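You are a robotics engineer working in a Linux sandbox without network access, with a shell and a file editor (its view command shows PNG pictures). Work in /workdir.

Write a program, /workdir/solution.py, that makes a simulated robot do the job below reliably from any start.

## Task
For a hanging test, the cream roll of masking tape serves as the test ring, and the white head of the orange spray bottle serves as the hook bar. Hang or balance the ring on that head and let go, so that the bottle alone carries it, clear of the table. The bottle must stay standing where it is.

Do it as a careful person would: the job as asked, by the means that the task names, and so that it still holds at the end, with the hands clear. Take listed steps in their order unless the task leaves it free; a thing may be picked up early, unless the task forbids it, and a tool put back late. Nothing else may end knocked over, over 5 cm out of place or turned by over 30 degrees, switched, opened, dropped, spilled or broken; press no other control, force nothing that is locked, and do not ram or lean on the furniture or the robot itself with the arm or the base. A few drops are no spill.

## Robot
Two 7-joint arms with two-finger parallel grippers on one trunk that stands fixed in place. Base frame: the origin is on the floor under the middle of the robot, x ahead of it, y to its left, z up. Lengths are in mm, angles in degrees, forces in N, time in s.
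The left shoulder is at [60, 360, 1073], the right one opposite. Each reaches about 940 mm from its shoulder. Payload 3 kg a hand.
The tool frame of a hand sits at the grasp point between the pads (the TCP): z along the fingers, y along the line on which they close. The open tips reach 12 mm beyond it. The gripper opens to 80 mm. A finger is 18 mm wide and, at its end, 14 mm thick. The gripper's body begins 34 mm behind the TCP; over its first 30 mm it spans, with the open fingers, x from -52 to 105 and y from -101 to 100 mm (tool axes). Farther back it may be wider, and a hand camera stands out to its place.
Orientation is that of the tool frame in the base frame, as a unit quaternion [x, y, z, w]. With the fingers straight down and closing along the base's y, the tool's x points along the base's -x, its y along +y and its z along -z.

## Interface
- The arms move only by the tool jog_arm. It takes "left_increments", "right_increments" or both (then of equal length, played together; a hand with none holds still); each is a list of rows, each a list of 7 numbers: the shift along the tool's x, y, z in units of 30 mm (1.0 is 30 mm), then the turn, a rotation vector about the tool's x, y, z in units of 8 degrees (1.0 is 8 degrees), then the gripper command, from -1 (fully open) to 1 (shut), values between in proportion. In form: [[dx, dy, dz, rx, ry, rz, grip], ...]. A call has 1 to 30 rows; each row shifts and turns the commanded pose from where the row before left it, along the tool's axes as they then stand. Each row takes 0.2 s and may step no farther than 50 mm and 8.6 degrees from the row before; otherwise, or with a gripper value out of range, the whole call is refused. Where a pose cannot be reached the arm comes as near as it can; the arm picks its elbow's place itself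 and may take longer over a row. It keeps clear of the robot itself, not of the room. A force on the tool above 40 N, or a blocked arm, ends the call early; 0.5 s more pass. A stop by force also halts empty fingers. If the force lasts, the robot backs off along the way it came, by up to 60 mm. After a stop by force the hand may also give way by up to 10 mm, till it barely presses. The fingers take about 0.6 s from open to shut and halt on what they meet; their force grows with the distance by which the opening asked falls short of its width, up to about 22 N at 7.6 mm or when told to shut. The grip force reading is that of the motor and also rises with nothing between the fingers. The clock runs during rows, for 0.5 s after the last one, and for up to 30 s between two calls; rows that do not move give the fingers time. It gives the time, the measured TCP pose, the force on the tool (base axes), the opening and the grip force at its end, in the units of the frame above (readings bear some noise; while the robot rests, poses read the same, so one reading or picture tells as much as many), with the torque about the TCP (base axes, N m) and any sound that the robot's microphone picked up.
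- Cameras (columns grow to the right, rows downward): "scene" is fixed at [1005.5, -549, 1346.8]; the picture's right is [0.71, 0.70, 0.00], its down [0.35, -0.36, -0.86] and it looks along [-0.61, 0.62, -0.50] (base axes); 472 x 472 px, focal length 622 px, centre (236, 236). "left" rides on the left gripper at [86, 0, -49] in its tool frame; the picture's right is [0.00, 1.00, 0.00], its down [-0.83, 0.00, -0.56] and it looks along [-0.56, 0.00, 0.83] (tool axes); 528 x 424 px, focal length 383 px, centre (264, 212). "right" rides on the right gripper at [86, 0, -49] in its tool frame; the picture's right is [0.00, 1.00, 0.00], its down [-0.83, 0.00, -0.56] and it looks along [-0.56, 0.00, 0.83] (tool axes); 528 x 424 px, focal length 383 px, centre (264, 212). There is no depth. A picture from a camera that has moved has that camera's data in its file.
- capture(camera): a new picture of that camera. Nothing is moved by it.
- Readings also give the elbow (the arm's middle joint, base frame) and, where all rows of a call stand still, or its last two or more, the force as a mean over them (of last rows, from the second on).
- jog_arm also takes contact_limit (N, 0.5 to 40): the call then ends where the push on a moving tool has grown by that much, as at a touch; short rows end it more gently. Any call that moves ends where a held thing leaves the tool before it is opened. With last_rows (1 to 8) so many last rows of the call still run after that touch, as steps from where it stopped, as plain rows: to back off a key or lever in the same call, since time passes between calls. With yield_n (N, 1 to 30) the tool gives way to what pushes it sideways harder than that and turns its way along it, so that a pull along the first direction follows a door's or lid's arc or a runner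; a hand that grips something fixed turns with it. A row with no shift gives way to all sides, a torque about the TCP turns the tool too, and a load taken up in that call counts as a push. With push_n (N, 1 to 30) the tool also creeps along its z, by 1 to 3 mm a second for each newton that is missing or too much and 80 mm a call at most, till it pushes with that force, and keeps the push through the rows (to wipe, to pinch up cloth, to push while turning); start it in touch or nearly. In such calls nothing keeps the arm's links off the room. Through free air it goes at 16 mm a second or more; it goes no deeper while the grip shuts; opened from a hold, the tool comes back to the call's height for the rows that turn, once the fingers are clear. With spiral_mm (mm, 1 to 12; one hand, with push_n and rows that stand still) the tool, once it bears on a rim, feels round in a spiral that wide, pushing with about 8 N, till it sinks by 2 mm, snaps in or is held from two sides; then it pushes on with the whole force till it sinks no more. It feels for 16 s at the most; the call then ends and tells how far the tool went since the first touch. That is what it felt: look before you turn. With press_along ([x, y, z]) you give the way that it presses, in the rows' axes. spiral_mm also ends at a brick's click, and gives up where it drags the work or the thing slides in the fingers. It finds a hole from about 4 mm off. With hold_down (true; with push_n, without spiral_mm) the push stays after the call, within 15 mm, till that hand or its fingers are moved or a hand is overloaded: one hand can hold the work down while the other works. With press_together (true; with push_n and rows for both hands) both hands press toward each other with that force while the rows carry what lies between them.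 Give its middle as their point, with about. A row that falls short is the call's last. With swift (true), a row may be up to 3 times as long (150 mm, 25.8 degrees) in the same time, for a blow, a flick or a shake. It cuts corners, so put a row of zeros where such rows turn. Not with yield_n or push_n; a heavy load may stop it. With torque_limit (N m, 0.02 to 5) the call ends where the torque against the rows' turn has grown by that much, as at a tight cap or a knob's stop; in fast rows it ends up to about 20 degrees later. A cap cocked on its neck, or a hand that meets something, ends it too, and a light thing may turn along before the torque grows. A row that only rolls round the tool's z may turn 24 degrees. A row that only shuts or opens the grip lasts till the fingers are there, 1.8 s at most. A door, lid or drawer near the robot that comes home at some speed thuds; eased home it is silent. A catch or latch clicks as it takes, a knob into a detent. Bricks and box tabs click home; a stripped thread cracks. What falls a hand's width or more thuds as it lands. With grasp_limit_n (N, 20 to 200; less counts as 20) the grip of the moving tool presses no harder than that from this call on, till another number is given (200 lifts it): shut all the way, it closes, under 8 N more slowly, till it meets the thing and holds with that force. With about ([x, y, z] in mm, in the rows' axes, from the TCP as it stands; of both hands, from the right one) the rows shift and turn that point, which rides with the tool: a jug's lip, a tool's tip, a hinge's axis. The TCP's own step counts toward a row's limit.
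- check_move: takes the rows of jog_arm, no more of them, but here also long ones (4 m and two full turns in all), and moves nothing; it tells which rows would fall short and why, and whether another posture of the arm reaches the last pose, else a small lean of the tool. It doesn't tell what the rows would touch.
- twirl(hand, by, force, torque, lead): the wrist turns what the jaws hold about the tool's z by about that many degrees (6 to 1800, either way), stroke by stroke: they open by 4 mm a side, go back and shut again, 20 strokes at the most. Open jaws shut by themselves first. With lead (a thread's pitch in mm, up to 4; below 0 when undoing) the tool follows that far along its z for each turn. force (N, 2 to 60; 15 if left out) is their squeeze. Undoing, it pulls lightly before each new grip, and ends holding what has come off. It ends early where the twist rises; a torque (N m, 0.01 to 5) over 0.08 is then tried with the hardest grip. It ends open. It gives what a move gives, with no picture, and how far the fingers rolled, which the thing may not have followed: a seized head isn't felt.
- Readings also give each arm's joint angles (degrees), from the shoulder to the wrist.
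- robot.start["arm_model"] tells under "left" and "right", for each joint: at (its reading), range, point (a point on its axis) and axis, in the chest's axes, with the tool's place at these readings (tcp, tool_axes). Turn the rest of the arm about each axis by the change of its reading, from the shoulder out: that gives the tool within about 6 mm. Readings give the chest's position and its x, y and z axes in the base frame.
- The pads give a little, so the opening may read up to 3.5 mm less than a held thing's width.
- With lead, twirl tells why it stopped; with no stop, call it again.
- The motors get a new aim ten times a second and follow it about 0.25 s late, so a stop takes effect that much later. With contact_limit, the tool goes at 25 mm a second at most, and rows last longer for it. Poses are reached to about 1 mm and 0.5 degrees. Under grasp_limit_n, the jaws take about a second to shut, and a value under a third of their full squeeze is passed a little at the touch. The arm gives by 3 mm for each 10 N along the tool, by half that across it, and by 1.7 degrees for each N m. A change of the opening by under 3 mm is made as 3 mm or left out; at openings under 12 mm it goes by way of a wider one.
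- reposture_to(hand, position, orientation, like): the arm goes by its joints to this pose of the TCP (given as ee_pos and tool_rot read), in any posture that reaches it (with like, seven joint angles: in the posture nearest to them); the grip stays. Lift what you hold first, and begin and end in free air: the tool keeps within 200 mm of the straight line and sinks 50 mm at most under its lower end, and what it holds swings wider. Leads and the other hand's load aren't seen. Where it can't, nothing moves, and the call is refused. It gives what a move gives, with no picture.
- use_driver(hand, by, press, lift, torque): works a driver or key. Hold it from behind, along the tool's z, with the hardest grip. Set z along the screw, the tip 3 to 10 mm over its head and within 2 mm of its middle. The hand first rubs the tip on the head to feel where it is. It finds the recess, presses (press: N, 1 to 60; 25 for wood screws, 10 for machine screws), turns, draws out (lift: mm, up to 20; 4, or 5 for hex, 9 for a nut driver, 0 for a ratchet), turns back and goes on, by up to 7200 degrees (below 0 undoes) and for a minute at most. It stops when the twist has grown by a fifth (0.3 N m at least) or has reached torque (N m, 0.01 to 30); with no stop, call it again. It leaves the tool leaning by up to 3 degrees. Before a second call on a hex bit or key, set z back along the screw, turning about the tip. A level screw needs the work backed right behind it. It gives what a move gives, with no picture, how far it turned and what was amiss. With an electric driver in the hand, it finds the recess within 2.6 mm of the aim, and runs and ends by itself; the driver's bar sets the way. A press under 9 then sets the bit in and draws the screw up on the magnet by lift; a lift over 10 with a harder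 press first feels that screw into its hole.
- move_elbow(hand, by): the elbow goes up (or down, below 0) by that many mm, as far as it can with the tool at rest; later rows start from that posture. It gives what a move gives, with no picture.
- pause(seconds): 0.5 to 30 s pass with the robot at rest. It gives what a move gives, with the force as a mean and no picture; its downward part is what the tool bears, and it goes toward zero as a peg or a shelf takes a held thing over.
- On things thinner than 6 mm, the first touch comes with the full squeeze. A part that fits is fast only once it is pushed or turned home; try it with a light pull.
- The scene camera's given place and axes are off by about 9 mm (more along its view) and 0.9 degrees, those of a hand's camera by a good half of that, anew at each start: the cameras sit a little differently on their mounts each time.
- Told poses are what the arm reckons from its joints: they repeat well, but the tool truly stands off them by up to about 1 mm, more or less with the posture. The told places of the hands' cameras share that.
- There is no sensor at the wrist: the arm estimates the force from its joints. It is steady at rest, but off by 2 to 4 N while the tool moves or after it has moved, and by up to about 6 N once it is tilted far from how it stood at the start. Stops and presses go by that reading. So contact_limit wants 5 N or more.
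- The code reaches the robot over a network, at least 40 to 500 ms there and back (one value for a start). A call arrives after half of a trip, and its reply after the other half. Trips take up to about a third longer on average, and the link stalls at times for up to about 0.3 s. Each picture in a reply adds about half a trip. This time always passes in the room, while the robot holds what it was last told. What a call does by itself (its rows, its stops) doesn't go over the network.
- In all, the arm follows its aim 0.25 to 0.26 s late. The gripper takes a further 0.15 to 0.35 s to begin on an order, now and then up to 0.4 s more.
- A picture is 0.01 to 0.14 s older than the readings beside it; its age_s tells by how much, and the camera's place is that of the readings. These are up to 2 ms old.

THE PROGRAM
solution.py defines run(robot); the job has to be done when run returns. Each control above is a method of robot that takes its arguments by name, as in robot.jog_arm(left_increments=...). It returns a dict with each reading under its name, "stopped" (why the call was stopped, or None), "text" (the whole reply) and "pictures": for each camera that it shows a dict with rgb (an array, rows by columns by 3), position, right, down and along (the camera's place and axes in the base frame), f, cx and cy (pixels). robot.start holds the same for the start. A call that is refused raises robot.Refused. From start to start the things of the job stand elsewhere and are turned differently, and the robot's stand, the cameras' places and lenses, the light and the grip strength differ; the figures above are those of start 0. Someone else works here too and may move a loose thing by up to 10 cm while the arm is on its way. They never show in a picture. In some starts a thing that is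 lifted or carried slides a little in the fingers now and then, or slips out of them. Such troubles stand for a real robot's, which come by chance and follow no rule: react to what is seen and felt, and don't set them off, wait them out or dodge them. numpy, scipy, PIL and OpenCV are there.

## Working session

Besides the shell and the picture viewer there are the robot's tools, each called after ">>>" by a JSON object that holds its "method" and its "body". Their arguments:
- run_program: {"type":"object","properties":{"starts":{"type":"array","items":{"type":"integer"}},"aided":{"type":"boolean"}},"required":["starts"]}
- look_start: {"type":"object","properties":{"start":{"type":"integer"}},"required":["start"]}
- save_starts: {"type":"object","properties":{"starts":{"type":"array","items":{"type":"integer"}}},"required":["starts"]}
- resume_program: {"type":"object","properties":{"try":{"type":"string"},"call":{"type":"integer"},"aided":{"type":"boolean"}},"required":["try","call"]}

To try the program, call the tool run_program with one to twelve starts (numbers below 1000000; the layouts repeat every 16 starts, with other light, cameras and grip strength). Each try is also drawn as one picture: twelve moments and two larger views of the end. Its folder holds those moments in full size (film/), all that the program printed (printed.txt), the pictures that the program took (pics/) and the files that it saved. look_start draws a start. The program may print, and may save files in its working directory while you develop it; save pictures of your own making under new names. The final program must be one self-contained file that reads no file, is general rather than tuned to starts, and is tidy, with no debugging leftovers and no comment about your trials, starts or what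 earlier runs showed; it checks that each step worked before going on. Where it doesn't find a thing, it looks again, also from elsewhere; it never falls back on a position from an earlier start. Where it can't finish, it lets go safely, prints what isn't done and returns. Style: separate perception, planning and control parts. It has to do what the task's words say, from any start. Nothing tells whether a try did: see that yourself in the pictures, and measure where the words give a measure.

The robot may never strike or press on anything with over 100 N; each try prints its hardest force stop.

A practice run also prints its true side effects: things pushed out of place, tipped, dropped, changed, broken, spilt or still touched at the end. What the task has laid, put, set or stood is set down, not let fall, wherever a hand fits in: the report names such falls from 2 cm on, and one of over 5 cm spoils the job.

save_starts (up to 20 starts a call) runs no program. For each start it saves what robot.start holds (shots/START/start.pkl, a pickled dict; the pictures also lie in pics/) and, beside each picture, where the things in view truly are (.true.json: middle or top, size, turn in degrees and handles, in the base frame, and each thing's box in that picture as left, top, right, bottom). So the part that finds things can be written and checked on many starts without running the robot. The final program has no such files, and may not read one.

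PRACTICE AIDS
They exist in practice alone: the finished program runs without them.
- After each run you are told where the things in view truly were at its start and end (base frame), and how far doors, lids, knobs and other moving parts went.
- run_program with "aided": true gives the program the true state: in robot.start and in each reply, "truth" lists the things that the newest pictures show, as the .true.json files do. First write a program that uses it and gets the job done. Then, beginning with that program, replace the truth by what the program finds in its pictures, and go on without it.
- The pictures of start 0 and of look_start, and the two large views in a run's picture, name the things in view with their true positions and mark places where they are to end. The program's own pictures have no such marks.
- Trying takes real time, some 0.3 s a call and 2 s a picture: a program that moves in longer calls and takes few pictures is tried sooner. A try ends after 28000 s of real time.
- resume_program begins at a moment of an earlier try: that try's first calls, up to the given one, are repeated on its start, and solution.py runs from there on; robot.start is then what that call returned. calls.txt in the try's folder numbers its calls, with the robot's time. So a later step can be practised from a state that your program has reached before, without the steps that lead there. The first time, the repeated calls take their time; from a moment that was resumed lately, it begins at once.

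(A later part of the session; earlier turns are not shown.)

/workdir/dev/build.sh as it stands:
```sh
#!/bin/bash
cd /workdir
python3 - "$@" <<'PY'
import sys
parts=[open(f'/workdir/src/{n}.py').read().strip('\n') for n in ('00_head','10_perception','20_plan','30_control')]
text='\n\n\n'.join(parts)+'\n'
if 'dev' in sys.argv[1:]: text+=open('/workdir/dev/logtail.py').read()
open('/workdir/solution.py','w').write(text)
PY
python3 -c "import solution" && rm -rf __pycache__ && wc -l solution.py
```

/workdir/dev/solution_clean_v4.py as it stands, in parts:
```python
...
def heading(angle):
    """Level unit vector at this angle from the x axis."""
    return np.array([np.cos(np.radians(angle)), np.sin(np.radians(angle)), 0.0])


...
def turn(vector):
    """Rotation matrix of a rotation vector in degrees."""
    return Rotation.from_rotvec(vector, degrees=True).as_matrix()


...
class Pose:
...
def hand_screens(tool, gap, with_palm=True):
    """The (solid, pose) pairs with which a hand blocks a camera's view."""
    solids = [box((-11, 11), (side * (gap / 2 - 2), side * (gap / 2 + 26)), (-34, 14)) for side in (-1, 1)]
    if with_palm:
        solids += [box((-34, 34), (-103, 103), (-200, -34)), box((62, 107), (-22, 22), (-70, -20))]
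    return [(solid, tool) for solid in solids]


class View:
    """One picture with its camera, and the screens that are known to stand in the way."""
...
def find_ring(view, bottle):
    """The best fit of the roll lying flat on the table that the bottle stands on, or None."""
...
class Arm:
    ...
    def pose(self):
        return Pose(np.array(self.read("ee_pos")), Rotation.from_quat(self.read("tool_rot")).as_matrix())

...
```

```bash
cd /workdir && for r in 021_start123 024_start206 025_* 026_* 027_* 028_*; do echo "=== $r"; cat runs/$r/printed.txt | cut -c1-230 | head -45; done; for r in runs/025_* runs/026_* runs/027_* runs/028_*; do echo "=== $r"; tail -n 32 $r/solution.py; done
```

```text
=== 021_start123
stopped in row 16 (left hand): the force on the tool passed its limit at 40 N (the readings are from after the stop); the commanded pose is now the measured one
time: 21.9
left_ee_pos: [844.8, -2.3, 765.8]
left_tool_rot: [0.95, -0.084, 0.3, 0.026]
left_wrist_force: [-2.0, -3.7, 2.5]
left_wrist_torque: [0.21, -0.02, 0.01]
left_finger_gap: 1.3
left_grasp_force: 0.1
left_joint angles: [17.3, 78.1, 13.5, 49.2, -45.9, 23.4, -136.1]
left_elbow: [365.0, 245.1, 1059.0]
right_ee_pos: [460.1, -359.7, 1163.4]
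right_tool_rot: [0.001, 1.0, 0.0, 0.0]
right_wrist_force: [-1.0, 1.3, 1.3]
right_wrist_torque: [-0.03, -0.12, 0.02]
right_finger_gap: 79.9
right_grasp_force: 0.0
right_joint angles: [1.1, -28.9, -0.9, 133.8, -0.4, 75.0, 0.5]
right_elbow: [-19.9, -362.9, 1390.0]
left joints allow a turn about the tool's z of: [70.0, -290.0]
chest position: [-0.1, 0.2, 1073.1]
chest axes: [[1.0, 0.0, 0.0], [0.0, 1.0, -0.0001], [0.0, 0.0001, 1.0]]
stops so far: 1, the hardest at 40 N
stopped in row 16 (left hand): the force on the tool passed its limit at 40 N (the readings are from after the stop); the commanded pose is now the measured one
=== 024_start206
time: 29.9
left_ee_pos: [837.1, 51.6, 765.1]
left_tool_rot: [0.95, -0.082, 0.301, 0.027]
left_wrist_force: [-1.2, 0.6, -1.2]
left_wrist_torque: [-0.28, 0.03, -0.2]
left_finger_gap: 0.0
left_grasp_force: 0.0
left_joint angles: [13.4, 69.9, 9.5, 64.4, -47.6, 15.0, -133.0]
left_elbow: [373.1, 270.8, 1105.0]
right_ee_pos: [460.0, -359.4, 1162.3]
right_tool_rot: [-0.001, 1.0, 0.002, -0.002]
right_wrist_force: [0.3, -0.7, -1.2]
right_wrist_torque: [0.08, 0.03, 0.01]
right_finger_gap: 80.1
right_grasp_force: 0.1
right_joint angles: [2.3, -28.8, -1.9, 133.8, -0.8, 75.1, 0.8]
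right_elbow: [-20.2, -365.9, 1389.9]
left joints allow a turn about the tool's z of: [80.0, -310.0]
chest position: [-0.0, 0.1, 1073.0]
chest axes: [[1.0, 0.0, 0.0], [0.0, 1.0, 0.0], [0.0, 0.0, 1.0]]
stops so far: 1, the hardest at 40 N
stopped in row 6 (left hand): the force on the tool passed its limit at 40 N (the readings are from after the stop); the commanded pose is now the measured one
=== 025_*
time: 58.3
left_ee_pos: [873.8, 115.0, 764.9]
left_tool_rot: [0.972, -0.087, 0.216, 0.019]
left_wrist_force: [-0.8, -0.3, -1.3]
left_wrist_torque: [-0.21, 0.01, 0.02]
left_finger_gap: 0.0
left_grasp_force: 0.0
left_joint angles: [5.9, 76.5, 20.1, 51.0, -35.4, 31.9, -156.9]
left_elbow: [381.1, 297.8, 1072.0]
right_ee_pos: [459.9, -359.4, 1162.4]
right_tool_rot: [-0.001, 1.0, 0.002, -0.002]
right_wrist_force: [0.8, 1.1, -0.3]
right_wrist_torque: [-0.13, 0.0, -0.04]
right_finger_gap: 80.1
right_grasp_force: 0.1
right_joint angles: [2.3, -28.8, -1.9, 133.8, -0.8, 75.1, 0.8]
right_elbow: [-20.2, -365.9, 1389.9]
left joints allow a turn about the tool's z of: [50.0, -310.0]
chest position: [-0.0, 0.1, 1073.0]
chest axes: [[1.0, 0.0, 0.0], [0.0, 1.0, 0.0], [0.0, 0.0, 1.0]]
stops so far: 1, the hardest at 40 N
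stopped in row 7 (left hand): the force on the tool changed by as much as was asked; the commanded pose now lies on the row's line, as far along as the tool got
=== 026_*
[837.3, 51.5, 769.6] [-1.1, -0.3, 0.2]
0 [837.4, 51.5, 768.7] [-1.5, 0.5, -0.2] [-0.31, 0.29, -0.17] 0.0 None
1 [837.4, 51.5, 767.5] [-0.9, 1.5, -1.1] [-0.4, 0.28, -0.22] 0.0 None
2 [837.3, 51.2, 766.4] [-0.5, 2.2, -0.8] [-0.5, 0.35, -0.29] 0.0 None
3 [837.2, 51.5, 765.4] [-0.8, 2.4, -0.4] [-0.52, 0.38, -0.28] 0.0 None
4 [837.1, 51.5, 765.0] [-1.2, 2.0, -1.3] [-0.51, 0.24, -0.3] 0.0 None
5 [837.1, 51.5, 765.0] [-1.0, 2.2, 0.8] [-0.47, 0.24, -0.28] 0.0 None
6 [837.1, 51.5, 765.0] [-1.7, 2.6, 2.5] [-0.47, 0.23, -0.27] 0.0 None
7 [837.1, 51.5, 765.0] [-2.5, 3.1, 4.1] [-0.49, 0.24, -0.31] 0.0 None
8 [837.1, 51.5, 765.0] [-3.1, 3.1, 5.5] [-0.46, 0.24, -0.26] 0.0 None
9 [837.0, 51.5, 765.0] [-3.9, 3.8, 7.2] [-0.46, 0.25, -0.29] 0.0 None
10 [837.0, 51.5, 765.0] [-4.4, 4.2, 8.7] [-0.46, 0.3, -0.28] 0.0 None
11 [837.0, 51.5, 765.0] [-5.1, 4.6, 10.1] [-0.46, 0.29, -0.27] 0.0 None
12 [837.0, 51.5, 765.0] [-5.8, 5.0, 11.7] [-0.43, 0.31, -0.3] 0.0 None
13 [837.0, 51.5, 765.0] [-6.6, 5.2, 13.0] [-0.43, 0.33, -0.29] 0.0 None
14 [837.0, 51.5, 765.0] [-7.4, 5.9, 14.7] [-0.43, 0.32, -0.3] 0.0 None
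15 [837.0, 51.5, 765.0] [-8.0, 6.1, 16.1] [-0.41, 0.34, -0.28] 0.0 None
=== 027_*
1.5 30.2 [837.3, 51.6, 765.1] [-5.9, 2.0, 3.4] 0.0 stopped in row 7 (left hand): the force on the tool changed by as much as was asked; the commanded p
1.5 33.8 [828.9, 49.1, 765.1] [-0.7, 1.0, -1.6] 0.0 stopped in row 9 (left hand): the force on the tool changed by as much as was asked; the commanded p
1.5 37.4 [820.2, 46.9, 765.1] [-1.3, -0.1, -1.4] 0.0 stopped in row 10 (left hand): the force on the tool changed by as much as was asked; the commanded 
1.5 40.9 [812.4, 45.6, 764.9] [-2.5, 0.1, -0.7] 0.0 stopped in row 9 (left hand): the force on the tool changed by as much as was asked; the commanded p
3 43.7 [804.5, 43.1, 765.2] [-3.8, 0.8, -1.6] 0.0 stopped in row 6 (left hand): the force on the tool changed by as much as was asked; the commanded p
3 46.3 [796.7, 41.7, 765.3] [-1.4, 2.0, -0.8] 0.0 stopped in row 5 (left hand): the force on the tool passed its limit at 40 N (the readings are from 
3 48.9 [788.3, 39.3, 765.2] [-3.8, 1.4, -0.9] 0.0 stopped in row 5 (left hand): the force on the tool changed by as much as was asked; the commanded p
3 51.6 [780.8, 37.5, 765.1] [-1.7, 1.3, 0.3] 0.0 stopped in row 5 (left hand): the force on the tool changed by as much as was asked; the commanded p
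0.7 57.1 [772.9, 35.6, 765.2] [-1.9, 1.8, -1.3] 0.0 stopped in row 19 (left hand): the force on the tool changed by as much as was asked; the commanded 
0.7 62.2 [764.6, 32.9, 765.1] [-1.7, -0.7, 0.7] 0.0 stopped in row 17 (left hand): the force on the tool changed by as much as was asked; the commanded 
0.7 67.0 [756.6, 30.9, 765.1] [-3.5, 1.0, -0.1] 0.0 stopped in row 17 (left hand): the force on the tool changed by as much as was asked; the commanded 
0.7 72.0 [748.9, 29.1, 765.2] [-4.1, 1.9, 1.4] 0.0 stopped in row 16 (left hand): the force on the tool changed by as much as was asked; the commanded 
=== 028_*
3 hard 4 early 0 ['stops so far: 4, the hardest at 40 N']
1.5 hard 2 early 0 ['stops so far: 6, the hardest at 40 N']
1.0 hard 1 early 0 ['stops so far: 7, the hardest at 40 N']
0.6 hard 1 early 0 ['stops so far: 8, the hardest at 40 N']
=== runs/025_start206
def run(robot):
    print(robot.start.get("text"))
=== runs/026_start206
import numpy as np
from scipy.spatial.transform import Rotation as R
def run(robot):
    r=robot.start
    A=R.from_quat(r['left_tool_rot']).as_matrix()
    print(r['left_ee_pos'],r['left_wrist_force'])
    d=A.T@[0,0,-1.0]/30
    for i in range(16):
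        r=robot.jog_arm(left_increments=[[*map(float,d),0,0,0,1]])
        print(i,r['left_ee_pos'],r['left_wrist_force'],r['left_wrist_torque'],r['left_finger_gap'],r['stopped'])
        if r['stopped'] or np.linalg.norm(r['left_wrist_force'])>25: break
=== runs/027_start206
import numpy as np
from scipy.spatial.transform import Rotation as R
def run(robot):
    r=robot.start
    A=R.from_quat(r['left_tool_rot']).as_matrix()
    def row(v): return [*map(float,A.T@np.array(v,float)/30),0,0,0,1]
    def show(t): print(t,r['time'],r['left_ee_pos'],r['left_wrist_force'],r['left_finger_gap'],(r['stopped'] or '')[:100])
    for step in (1.5,1.5,1.5,1.5,3,3,3,3,.7,.7,.7,.7):
        r=robot.jog_arm(left_increments=[row([0,0,-step])]*30,contact_limit=6.0); show(step)
        r=robot.jog_arm(left_increments=[row([-8,-2,9])])
=== runs/028_start206
import numpy as np
from scipy.spatial.transform import Rotation as R
def run(robot):
    r=robot.start; rng=np.random.default_rng(1)
    A=R.from_quat(r['left_tool_rot']).as_matrix()
    def row(v): return [*map(float,A.T@np.array(v,float)/30),0,0,0,1]
    r=robot.jog_arm(left_increments=[row([-15,-5,1])]*2)
    home=np.array(r['left_ee_pos'])
    for step in (3,1.5,1.0,.6):
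        n=0; f=0
        for i in range(40):
            r=robot.jog_arm(left_increments=[row([0,0,-step])]*30,contact_limit=6.0)
            n+='passed its limit' in (r['stopped'] or ''); f+=r['left_ee_pos'][2]>766
            r=robot.jog_arm(left_increments=[row(home+rng.uniform([-15,-15,0],[15,15,3])-r['left_ee_pos'])])
        print(step,'hard',n,'early',f,[l for l in r['text'].split('\n') if 'stops so' in l])
```

```bash
cd /workdir && cat > solution.py <<'EOF'
import numpy as np
from scipy.spatial.transform import Rotation as R
def run(robot):
    S={'r':robot.start}; rng=np.random.default_rng(1)
    def A(): return R.from_quat(S['r']['left_tool_rot']).as_matrix()
    def row(v,gap,rot=(0,0,0)): return [*map(float,A().T@np.array(v,float)/30),*map(float,np.array(rot)/8),1-2*gap/80]
    def jog(rows,**k): S['r']=robot.jog_arm(left_increments=rows,**k); return S['r']
    jog([row([-3,0,20],0)]*3); jog([row([-3,25,0],0)]*5); jog([row([0,0,-18],0)]*3)
    home=np.array(S['r']['left_ee_pos']); print(home)
    def series(name,gap,n,step=4.0):
        jog([row([0,0,0],gap)]); jog([row([0,0,0],gap)]); hard=0; zs=[]
        for i in range(n):
            r=jog([row([0,0,-step],gap)]*12,contact_limit=6.0)
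            hard+='passed its limit' in (r['stopped'] or ''); zs.append(r['left_ee_pos'][2])
            p=np.array(r['left_ee_pos'])
            jog([row(np.r_[home[:2]+rng.uniform(-15,15,2),p[2]+rng.uniform(6,10)]-p,gap)])
        print(name,'gap',S['r']['left_finger_gap'],'hard',hard,'of',n,'z',np.median(zs),'toolz',A()[:,2].round(2),[l for l in S['r']['text'].split('\n') if 'stops so' in l])
    series('shut',0,70)
    series('gap6',6,70)
    series('gap14',14,70)
    series('gap46',46,70)
EOF
```

```text
(no output)
```

>>> {"method": "resume_program", "body": {"try": "032_start315", "call": 12}}

```text
start 315: the program ran to its end; ended at 702 s after 571 calls; force stops 47, the hardest at 40 N; side effects: none; picture: runs/036_start315/film.png
truly, at the start (base frame, mm): masking tape middle [850.0, 0.0, 762.0], turned -90.0 degrees; small spray bottle middle [835.0, -192.0, 862.0], turned -90.0 degrees; small spray bottle trigger middle [835.0, -161.0, 930.0], turned to -0.0 degrees (shut 0.0, open 20.0)
truly, at the end (base frame, mm): masking tape middle [849.0, -3.0, 762.0], turned -89.0 degrees; small spray bottle middle [835.0, -192.0, 862.0], turned -90.0 degrees; small spray bottle trigger middle [835.0, -161.0, 930.0], turned to -0.0 degrees (shut 0.0, open 20.0); yellow notepad middle [1220.0, 176.0, 752.0], turned -49.0 degrees; left notepad cover middle [1221.0, 175.0, 755.0], turned to -0.0 degrees (shut 0.0, open 182.0)
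truly, parts that move: small spray bottle trigger turns from 0 (shut) to 20 (open) degrees: -0 at the start, -0 to -0 on the way, -0 at the end; left notepad cover turns from 0 (shut) to 182 (open) degrees: -0 at the start, -0 to -0 on the way, -0 at the end; right notepad cover turns from 0 (shut) to 182 (open) degrees: -0 at the start, -0 to -0 on the way, -0 at the end
[816.5 123.3 771.7]
shut gap 0.0 hard 8 of 70 z 765.4 toolz [ 0.57 -0.1  -0.82] ['stops so far: 9, the hardest at 40 N']
gap6 gap 5.9 hard 10 of 70 z 765.4 toolz [ 0.57 -0.1  -0.82] ['stops so far: 19, the hardest at 40 N']
gap14 gap 14.0 hard 13 of 70 z 765.4 toolz [ 0.57 -0.1  -0.82] ['stops so far: 33, the hardest at 40 N']
gap46 gap 45.9 hard 14 of 70 z 765.4 toolz [ 0.57 -0.1  -0.82] ['stops so far: 47, the hardest at 40 N']
```

```bash
cd /workdir && cat > solution.py <<'EOF'
import numpy as np
from scipy.spatial.transform import Rotation as R
def run(robot):
    S={'r':robot.start}; rng=np.random.default_rng(1)
    def A(): return R.from_quat(S['r']['left_tool_rot']).as_matrix()
    def row(v,gap,rot=(0,0,0)): return [*map(float,A().T@np.array(v,float)/30),*map(float,np.array(rot)/8),1-2*gap/80]
    def jog(rows,**k): S['r']=robot.jog_arm(left_increments=rows,**k); return S['r']
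    jog([row([-3,0,20],0)]*3); jog([row([-7,25,0],0)]*8); jog([row([0,0,-17],0)]*3)
    home=np.array(S['r']['left_ee_pos']); print(home)
    def series(name,gap,n,step=4.0):
        hard=0; zs=[]
        for i in range(n):
            r=jog([row([0,0,-step],gap)]*12,contact_limit=6.0)
            hard+='passed its limit' in (r['stopped'] or ''); zs.append(r['left_ee_pos'][2])
            p=np.array(r['left_ee_pos'])
            jog([row(np.r_[home[:2]+rng.uniform(-12,12,2),p[2]+rng.uniform(6,10)]-p,gap)])
        print(name,'hard',hard,'of',n,'z',np.median(zs),'toolz',A()[:,2].round(2),S['r']['left_joint angles'])
    for lean in (35,25,15,5):
        series(f'lean {lean}',0,60)
        jog([row([0,0,0],0,(0,-5,0))]*2)
EOF
```

```text
(no output)
```

>>> {"method": "resume_program", "body": {"try": "032_start315", "call": 12}}

```text
start 315: the program ran to its end; ended at 593 s after 487 calls; force stops 37, the hardest at 40 N; side effects: none; picture: runs/037_start315/film.png
truly, at the start (base frame, mm): masking tape middle [850.0, 0.0, 762.0], turned -90.0 degrees; small spray bottle middle [835.0, -192.0, 862.0], turned -90.0 degrees; small spray bottle trigger middle [835.0, -161.0, 930.0], turned to -0.0 degrees (shut 0.0, open 20.0)
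truly, at the end (base frame, mm): masking tape middle [849.0, -3.0, 762.0], turned -89.0 degrees; small spray bottle middle [835.0, -192.0, 862.0], turned -90.0 degrees; small spray bottle trigger middle [835.0, -161.0, 930.0], turned to -0.0 degrees (shut 0.0, open 20.0)
truly, parts that move: small spray bottle trigger turns from 0 (shut) to 20 (open) degrees: -0 at the start, -0 to -0 on the way, -0 at the end; left notepad cover turns from 0 (shut) to 182 (open) degrees: -0 at the start, -0 to -0 on the way, -0 at the end; right notepad cover turns from 0 (shut) to 182 (open) degrees: -0 at the start, -0 to -0 on the way, -0 at the end
[775.3 197.5 775.1]
lean 35 hard 7 of 60 z 765.3 toolz [ 0.57 -0.1  -0.82] [3.7, 53.5, 1.1, 92.4, -72.1, -2.5, -112.6]
lean 25 hard 15 of 60 z 765.2 toolz [ 0.41 -0.07 -0.91] [-9.2, 55.3, 21.4, 92.4, -56.3, 15.7, -137.7]
lean 15 hard 8 of 60 z 764.5 toolz [ 0.26 -0.05 -0.97] [-10.4, 58.7, 28.2, 84.9, -44.8, 31.5, -150.6]
lean 5 hard 6 of 60 z 763.3 toolz [ 0.08 -0.02 -1.  ] [-11.4, 57.4, 29.4, 84.6, -36.7, 42.4, -157.7]
```

```bash
cd /workdir && cp dev/solution_clean_v4.py solution.py && ls runs/*/log.pkl | wc -l && cat > dev/t19.py <<'EOF'
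import sys,glob,pickle,numpy as np
sys.path.insert(0,'/workdir')
import solution as S
from multiprocessing import Pool
np.set_printoptions(precision=1,suppress=True,linewidth=200)
def one(f):
    L=pickle.load(open(f,'rb')); out=[]
    for e in L:
        if e['tag']!='come_over' or 'masking tape' not in e['truth'] or 'small spray bottle' not in e['truth']: continue
        b=e['truth']['small spray bottle']; yaw=b['yaw']+180
        B=S.Pose(np.array([*b['centre'][:2],750.])-8.5*S.heading(yaw),S.turn([0,0,yaw]))
        rd=e['read']; h=e['cam']
        tool=S.Pose(np.array(rd[h+'_ee_pos']),S.Rotation.from_quat(rd[h+'_tool_rot']).as_matrix())
        v=S.View(e['pic'],S.hand_screens(tool,rd[h+'_finger_gap'],False))
        fit=S.find_ring(v,B)
        if fit is None: continue
        t=np.array(e['truth']['masking tape']['centre']); t[2]=762.5
        if np.linalg.norm(fit.pose.position-t)>25: continue
        out.append((f.split('/')[-2],h,rd[h+'_finger_gap']<5,*(fit.pose.position-t)))
    return out
if __name__=='__main__':
    R=[x for o in Pool(4).map(one,sorted(glob.glob('/workdir/runs/*/log.pkl'))) for x in o]
    seen=set(); E=[]
    for r in R:
        k=(r[0].split('start')[1],r[1])
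        if k in seen: continue
        seen.add(k); E.append(r[3:]); print(r[0],r[1],'pull' if r[2] else 'pick',np.array(r[3:]))
    E=np.array(E); print(len(E),E.mean(0),E.std(0),E.min(0),E.max(0))
EOF
python3 dev/t19.py; rm -rf __pycache__
```

```text
77
011_start32 right pick [-0.6 -0.8  4.2]
011_start33 left pull [0.2 4.7 5.9]
011_start34 left pick [ 1.1 -1.4 -0.1]
011_start35 left pick [-0.8  0.4  6. ]
012_start33 right pick [-3.5  2.1 -0.2]
012_start35 right pick [5.8 1.3 4.2]
012_start36 left pick [-5.1  6.8  1.6]
012_start37 right pick [-6.6 -1.8 -0.8]
012_start38 left pick [-1.   2.7  4.7]
013_start39 left pick [-2.   1.6  2.9]
013_start40 left pick [-3.9  6.2  5.5]
013_start41 left pick [-8.2 -1.1 11. ]
013_start42 left pick [-0.1  2.1  3.4]
013_start43 left pull [-0.3 -5.2 -6.8]
013_start43 right pick [-1.7 -2.1  3.8]
013_start44 right pick [0.2 4.9 1.5]
013_start44 left pick [ 1.  -0.9  2. ]
013_start45 right pick [-1.1 -6.8  8.6]
013_start45 left pick [-1.8  4.5  3.6]
013_start46 left pull [-6.6 -0.9  0.4]
013_start46 right pick [-2.1 -1.   1.4]
013_start47 right pick [-0.8  2.8  6.9]
013_start48 right pick [-3.3 -3.9  8.6]
013_start49 left pull [ 1.5 -1.7  4.3]
013_start49 right pick [-0.8 -7.5  8.1]
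013_start50 left pick [ 1.6 -2.6 -3.4]
017_start51 left pull [ 4.7  2.7 -5. ]
017_start51 right pick [-3.4  0.6  1.8]
017_start52 left pick [-1.   0.   2.6]
017_start53 right pick [-6.9 -6.9  9. ]
017_start54 left pick [-3.   7.4  0.1]
017_start54 right pick [-3.1  1.5  4.2]
017_start55 left pick [-3.8  3.7  8.4]
017_start56 left pick [-1.1 -9.2 -6.8]
017_start56 right pick [-0.1  5.8 -0.7]
017_start57 left pick [-2.1 -7.  -4. ]
017_start58 left pick [-1.9 -2.3  4.1]
017_start59 left pull [-4.6  0.3  3.3]
017_start59 right pick [7.1 2.8 5.8]
017_start60 right pick [-6.1 -3.8  6.2]
019_start113 left pull [ 4.4 -0.7  5.8]
019_start113 right pick [-5.1 -1.3  4.1]
019_start123 left pull [ 1.7 -6.8 16.3]
019_start123 right pick [-3.6 -1.1 -7.6]
030_start1019 left pull [-2.1  2.2 -3.2]
030_start1019 right pick [0.4 1.1 1.4]
030_start1022 left pull [ 0.   0.6 -0.8]
030_start1022 right pick [ 0.6 -2.4  2. ]
030_start1035 left pull [ 0.7 -2.5 -1.7]
030_start1035 right pick [-1.2  2.2 -0.9]
030_start1041 left pull [-0.8  1.7  5.5]
030_start1041 right pick [-5.4 -4.9  0.7]
030_start1057 left pull [ 3.8  1.4 -4.9]
030_start1057 right pick [-1.8 -1.6 -0.6]
030_start139 left pull [-2.1  0.6 10.6]
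030_start139 right pick [-7.  -7.7 16. ]
030_start203 left pull [-4.5  7.  -3.9]
030_start203 right pick [ 3.7  2.4 -1.7]
030_start206 left pull [-4.4 -2.1 -9.6]
030_start206 right pick [-0.6  1.3 -1.8]
030_start209 left pull [1.6 2.7 7.6]
030_start209 right pick [15.6  2.5 -7.1]
030_start211 left pull [-4.3 -2.1 -1. ]
030_start211 right pick [-0.   2.8 -0.2]
031_start112 right pick [ 5.  -2.2 -3.9]
031_start116 left pick [  2.3  -0.6 -10. ]
031_start117 right pick [ 3.2 -3.3 -1. ]
031_start134 left pick [-2.7 -0.1  7.7]
031_start134 right pick [  4.3   3.9 -12.6]
031_start57 right pick [-4.6  0.1 -0.2]
70 [-1.  -0.1  1.7] [3.8 3.7 5.6] [ -8.2  -9.2 -12.6] [15.6  7.4 16.3]
```

```bash
cd /workdir && dev/build.sh && cmp solution.py dev/solution_clean_v4.py && cmp solution.py runs/032_start304/solution.py && echo same
```

```text
1337 solution.py
same
```

>>> {"method": "run_program", "body": {"starts": [316,317,318,319,320,321,322,323,324,325,326,327]}}

```text
start 316: the program ran to its end; ended at 64 s after 34 calls; force stops 0; side effects: none; picture: runs/038_start316/film.png
truly, at the start (base frame, mm): masking tape middle [750.0, 50.0, 762.0], turned -90.0 degrees; small spray bottle middle [735.0, -142.0, 862.0], turned -90.0 degrees; small spray bottle trigger middle [735.0, -111.0, 930.0], turned to -0.0 degrees (shut 0.0, open 20.0)
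truly, at the end (base frame, mm): masking tape middle [735.0, -136.0, 984.0], turned -60.0 degrees; small spray bottle middle [735.0, -141.0, 862.0], turned -90.0 degrees; small spray bottle trigger middle [735.0, -111.0, 930.0], turned to -0.0 degrees (shut 0.0, open 20.0)
truly, parts that move: small spray bottle trigger turns from 0 (shut) to 20 (open) degrees: -0 at the start, -0 to -0 on the way, -0 at the end; left notepad cover turns from 0 (shut) to 182 (open) degrees: -0 at the start, -0 to -0 on the way, -0 at the end
Done: the roll rests on the bottle's head.

start 317: the program ran to its end; ended at 101 s after 49 calls; force stops 0; side effects: none; picture: runs/038_start317/film.png
truly, at the start (base frame, mm): masking tape middle [700.0, 50.0, 762.0], turned -90.0 degrees; small spray bottle middle [685.0, -142.0, 862.0], turned -90.0 degrees; small spray bottle trigger middle [685.0, -111.0, 930.0], turned to -0.0 degrees (shut 0.0, open 20.0)
truly, at the end (base frame, mm): masking tape middle [685.0, -136.0, 984.0], turned -31.0 degrees; small spray bottle middle [685.0, -142.0, 862.0], turned -90.0 degrees
truly, parts that move: small spray bottle trigger turns from 0 (shut) to 20 (open) degrees: -0 at the start, -0 to -0 on the way, -0 at the end; left notepad cover turns from 0 (shut) to 182 (open) degrees: -0 at the start, -0 to -0 on the way, -0 at the end
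Trying again: the roll is no longer at the fingers
Done: the roll rests on the bottle's head.

start 318: the program ran to its end; ended at 176 s after 79 calls; force stops 0; side effects: none; picture: runs/038_start318/film.png
truly, at the start (base frame, mm): masking tape middle [850.0, 50.0, 762.0], turned -90.0 degrees; small spray bottle middle [835.0, -142.0, 862.0], turned -90.0 degrees; small spray bottle trigger middle [835.0, -111.0, 930.0], turned to -0.0 degrees (shut 0.0, open 20.0)
truly, at the end (base frame, mm): masking tape middle [835.0, -134.0, 984.0], turned -67.0 degrees; small spray bottle middle [835.0, -142.0, 862.0], turned -90.0 degrees; small spray bottle trigger middle [835.0, -111.0, 930.0], turned to -0.0 degrees (shut 0.0, open 20.0)
truly, parts that move: small spray bottle trigger turns from 0 (shut) to 20 (open) degrees: -0 at the start, -0 to -0 on the way, -0 at the end; left notepad cover turns from 0 (shut) to 182 (open) degrees: -0 at the start, -0 to -0 on the way, -0 at the end; right notepad cover turns from 0 (shut) to 182 (open) degrees: -0 at the start, -0 to -0 on the way, -0 at the end
Trying again: the roll slipped out of the fingers
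Done: the roll rests on the bottle's head.

start 319: the program ran to its end; ended at 91 s after 55 calls; force stops 0; side effects: none; picture: runs/038_start319/film.png
truly, at the start (base frame, mm): masking tape middle [700.0, 50.0, 762.0], turned -90.0 degrees; small spray bottle middle [685.0, -142.0, 862.0], turned -90.0 degrees; small spray bottle trigger middle [685.0, -111.0, 930.0], turned to -0.0 degrees (shut 0.0, open 20.0)
truly, at the end (base frame, mm): masking tape middle [684.0, -134.0, 984.0], turned -104.0 degrees; small spray bottle middle [685.0, -142.0, 862.0], turned -90.0 degrees
truly, parts that move: small spray bottle trigger turns from 0 (shut) to 20 (open) degrees: -0 at the start, -0 to -0 on the way, -0 at the end; left notepad cover turns from 0 (shut) to 182 (open) degrees: -0 at the start, -0 to -0 on the way, -0 at the end
Trying again: the roll slipped out of the fingers
Done: the roll rests on the bottle's head.

start 320: the program ran to its end; ended at 105 s after 52 calls; force stops 0; side effects: none; picture: runs/038_start320/film.png
truly, at the start (base frame, mm): masking tape middle [700.0, 0.0, 762.0], turned -90.0 degrees; small spray bottle middle [685.0, -192.0, 862.0], turned -90.0 degrees; small spray bottle trigger middle [685.0, -161.0, 930.0], turned to -0.0 degrees (shut 0.0, open 20.0)
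truly, at the end (base frame, mm): masking tape middle [685.0, -186.0, 984.0], turned 63.0 degrees; small spray bottle middle [685.0, -191.0, 862.0], turned -90.0 degrees; small spray bottle trigger middle [685.0, -161.0, 930.0], turned to -0.0 degrees (shut 0.0, open 20.0)
truly, parts that move: small spray bottle trigger turns from 0 (shut) to 20 (open) degrees: -0 at the start, -0 to -0 on the way, -0 at the end; left notepad cover turns from 0 (shut) to 182 (open) degrees: -0 at the start, -0 to -0 on the way, -0 at the end; right notepad cover turns from 0 (shut) to 182 (open) degrees: -0 at the start, -0 to -0 on the way, -0 at the end
Trying again: the roll is no longer at the fingers
Done: the roll rests on the bottle's head.

start 321: the program ran to its end; ended at 209 s after 76 calls; force stops 0; side effects: none; picture: runs/038_start321/film.png
truly, at the start (base frame, mm): masking tape middle [900.0, 50.0, 762.0], turned -90.0 degrees; small spray bottle middle [885.0, -142.0, 862.0], turned -90.0 degrees
truly, at the end (base frame, mm): masking tape middle [885.0, -138.0, 984.0], turned -51.0 degrees; small spray bottle middle [885.0, -142.0, 862.0], turned -90.0 degrees; small spray bottle trigger middle [885.0, -111.0, 930.0], turned to -0.0 degrees (shut 0.0, open 20.0)
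truly, parts that move: small spray bottle trigger turns from 0 (shut) to 20 (open) degrees: -0 at the start, -0 to -0 on the way, -0 at the end; left notepad cover turns from 0 (shut) to 182 (open) degrees: -0 at the start, -0 to -0 on the way, -0 at the end; right notepad cover turns from 0 (shut) to 182 (open) degrees: -0 at the start, -0 to -0 on the way, -0 at the end
Trying again: the roll is no longer at the fingers
Done: the roll rests on the bottle's head.

start 322: the program ran to its end; ended at 107 s after 49 calls; force stops 0; side effects: none; picture: runs/038_start322/film.png
truly, at the start (base frame, mm): masking tape middle [800.0, 150.0, 762.0], turned -90.0 degrees; small spray bottle middle [785.0, -42.0, 862.0], turned -90.0 degrees
truly, at the end (base frame, mm): masking tape middle [785.0, -35.0, 984.0], turned -146.0 degrees; small spray bottle middle [785.0, -42.0, 862.0], turned -90.0 degrees; small spray bottle trigger middle [785.0, -11.0, 930.0], turned to -0.0 degrees (shut 0.0, open 20.0)
truly, parts that move: small spray bottle trigger turns from 0 (shut) to 20 (open) degrees: -0 at the start, -0 to -0 on the way, -0 at the end; left notepad cover turns from 0 (shut) to 182 (open) degrees: -0 at the start, -0 to -0 on the way, -0 at the end; right notepad cover turns from 0 (shut) to 182 (open) degrees: -0 at the start, -0 to -0 on the way, -0 at the end
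Trying again: the roll is no longer at the fingers
Done: the roll rests on the bottle's head.

start 323: the program ran to its end; ended at 121 s after 55 calls; force stops 0; side effects: none; picture: runs/038_start323/film.png
truly, at the start (base frame, mm): masking tape middle [850.0, 100.0, 762.0], turned -90.0 degrees; small spray bottle middle [835.0, -92.0, 862.0], turned -90.0 degrees; small spray bottle trigger middle [835.0, -61.0, 930.0], turned to -0.0 degrees (shut 0.0, open 20.0)
truly, at the end (base frame, mm): masking tape middle [835.0, -93.0, 982.0], turned -116.0 degrees; small spray bottle middle [835.0, -92.0, 862.0], turned -90.0 degrees; small spray bottle trigger middle [835.0, -61.0, 930.0], turned to -0.0 degrees (shut 0.0, open 20.0)
truly, parts that move: small spray bottle trigger turns from 0 (shut) to 20 (open) degrees: -0 at the start, -0 to -0 on the way, -0 at the end; left notepad cover turns from 0 (shut) to 182 (open) degrees: -0 at the start, -0 to -0 on the way, -0 at the end; right notepad cover turns from 0 (shut) to 182 (open) degrees: -0 at the start, -0 to -0 on the way, -0 at the end
Done: the roll rests on the bottle's head.

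start 324: the program ran to its end; ended at 127 s after 63 calls; force stops 0; side effects: none; picture: runs/038_start324/film.png
truly, at the start (base frame, mm): masking tape middle [800.0, 150.0, 762.0], turned -90.0 degrees; small spray bottle middle [785.0, -42.0, 862.0], turned -90.0 degrees; small spray bottle trigger middle [785.0, -11.0, 930.0], turned to -0.0 degrees (shut 0.0, open 20.0)
truly, at the end (base frame, mm): masking tape middle [785.0, -44.0, 981.0], turned -45.0 degrees; small spray bottle middle [785.0, -42.0, 862.0], turned -90.0 degrees; small spray bottle trigger middle [785.0, -11.0, 930.0], turned to -0.0 degrees (shut 0.0, open 20.0)
truly, parts that move: small spray bottle trigger turns from 0 (shut) to 20 (open) degrees: -0 at the start, -0 to -0 on the way, -0 at the end; right notepad cover turns from 0 (shut) to 182 (open) degrees: -0 at the start, -0 to -0 on the way, -0 at the end
Trying again: the roll is no longer at the fingers
Trying again: the roll slipped out of the fingers
Done: the roll rests on the bottle's head.

start 325: the program ran to its end; ended at 127 s after 68 calls; force stops 0; side effects: none; picture: runs/038_start325/film.png
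truly, at the start (base frame, mm): masking tape middle [750.0, 50.0, 762.0], turned -90.0 degrees; small spray bottle middle [735.0, -142.0, 862.0], turned -90.0 degrees; small spray bottle trigger middle [735.0, -111.0, 930.0], turned to -0.0 degrees (shut 0.0, open 20.0)
truly, at the end (base frame, mm): masking tape middle [735.0, -140.0, 983.0], turned -64.0 degrees; small spray bottle middle [735.0, -142.0, 862.0], turned -90.0 degrees; small spray bottle trigger middle [735.0, -111.0, 930.0], turned to -0.0 degrees (shut 0.0, open 20.0)
truly, parts that move: small spray bottle trigger turns from 0 (shut) to 20 (open) degrees: -0 at the start, -0 to -0 on the way, -0 at the end; left notepad cover turns from 0 (shut) to 182 (open) degrees: -0 at the start, -0 to -0 on the way, -0 at the end; right notepad cover turns from 0 (shut) to 182 (open) degrees: -0 at the start, -0 to -0 on the way, -0 at the end
Trying again: the roll is no longer at the fingers
Trying again: the roll slipped out of the fingers
Done: the roll rests on the bottle's head.

start 326: the program ran to its end; ended at 70 s after 36 calls; force stops 0; side effects: none; picture: runs/038_start326/film.png
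truly, at the start (base frame, mm): masking tape middle [750.0, 100.0, 762.0], turned -90.0 degrees; small spray bottle middle [735.0, -92.0, 862.0], turned -90.0 degrees; small spray bottle trigger middle [735.0, -61.0, 930.0], turned to -0.0 degrees (shut 0.0, open 20.0)
truly, at the end (base frame, mm): masking tape middle [735.0, -86.0, 984.0], turned -125.0 degrees; small spray bottle middle [735.0, -92.0, 862.0], turned -90.0 degrees; small spray bottle trigger middle [735.0, -61.0, 930.0], turned to -0.0 degrees (shut 0.0, open 20.0)
truly, parts that move: small spray bottle trigger turns from 0 (shut) to 20 (open) degrees: -0 at the start, -0 to -0 on the way, -0 at the end
Done: the roll rests on the bottle's head.

start 327: the program ran to its end; ended at 64 s after 38 calls; force stops 0; side effects: none; picture: runs/038_start327/film.png
truly, at the start (base frame, mm): masking tape middle [750.0, 200.0, 762.0], turned -90.0 degrees; small spray bottle middle [735.0, 8.0, 862.0], turned -90.0 degrees; small spray bottle trigger middle [735.0, 39.0, 930.0], turned to -0.0 degrees (shut 0.0, open 20.0)
truly, at the end (base frame, mm): masking tape middle [734.0, 13.0, 984.0], turned -121.0 degrees; small spray bottle middle [735.0, 9.0, 862.0], turned -90.0 degrees; small spray bottle trigger middle [735.0, 39.0, 930.0], turned to -0.0 degrees (shut 0.0, open 20.0)
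truly, parts that move: small spray bottle trigger turns from 0 (shut) to 20 (open) degrees: -0 at the start, -0 to -0 on the way, -0 at the end
Done: the roll rests on the bottle's head.
```

```bash
cd /workdir && python3 - <<'EOF'
import glob,json,numpy as np
from PIL import Image, ImageDraw
rows=[]
for s in (317,320,321,322,324,325):
    fs=sorted(glob.glob(f'runs/038_start{s}/pics/*.png'))
    sc=[f for f in fs if 'scene' in f]
    hand=[f for f in fs if 'scene' not in f]
    z=[json.load(open(f[:-4]+'.json')).get('position',[0,0,0])[2] for f in hand]
    low=[i for i,v in enumerate(z) if v<900]
    i=low[0]
    later=[f for f in sc if f>hand[i]][0]
    rows.append((s,[sc[0],hand[i-1],hand[i],later]))
W,H=300,241
im=Image.new('RGB',(4*W,len(rows)*H))
for r,(s,fs) in enumerate(rows):
    for c,f in enumerate(fs):
        p=Image.open(f).convert('RGB'); p.thumbnail((W,H)); im.paste(p,(c*W,r*H)); ImageDraw.Draw(im).text((c*W+3,r*H+3),f'{s} '+f.split('/')[-1],fill=(255,255,0))
im.save('dev/moved_check.png')
ends=[sorted(glob.glob(f'runs/038_start{s}/film/*.png')) for s in range(316,328)]
print(ends[0])
im=Image.new('RGB',(4*320,3*320))
for k,fs in enumerate(ends):
    f=[x for x in fs if x.split('/')[-1].startswith('11_')][0]
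    p=Image.open(f).convert('RGB').resize((320,320)); im.paste(p,((k%4)*320,(k//4)*320)); ImageDraw.Draw(im).text(((k%4)*320+3,(k//4)*320+3),str(316+k),fill=(255,255,0))
im.save('dev/ends_check.png')
EOF
```

```text
['runs/038_start316/film/00_0s.png', 'runs/038_start316/film/01_1s.png', 'runs/038_start316/film/02_5s.png', 'runs/038_start316/film/03_13s.png', 'runs/038_start316/film/04_24s.png', 'runs/038_start316/film/05_33s.png', 'runs/038_start316/film/06_46s.png', 'runs/038_start316/film/07_52s.png', 'runs/038_start316/film/08_57s.png', 'runs/038_start316/film/09_58s.png', 'runs/038_start316/film/10_64s.png', 'runs/038_start316/film/11_64s.png']
```

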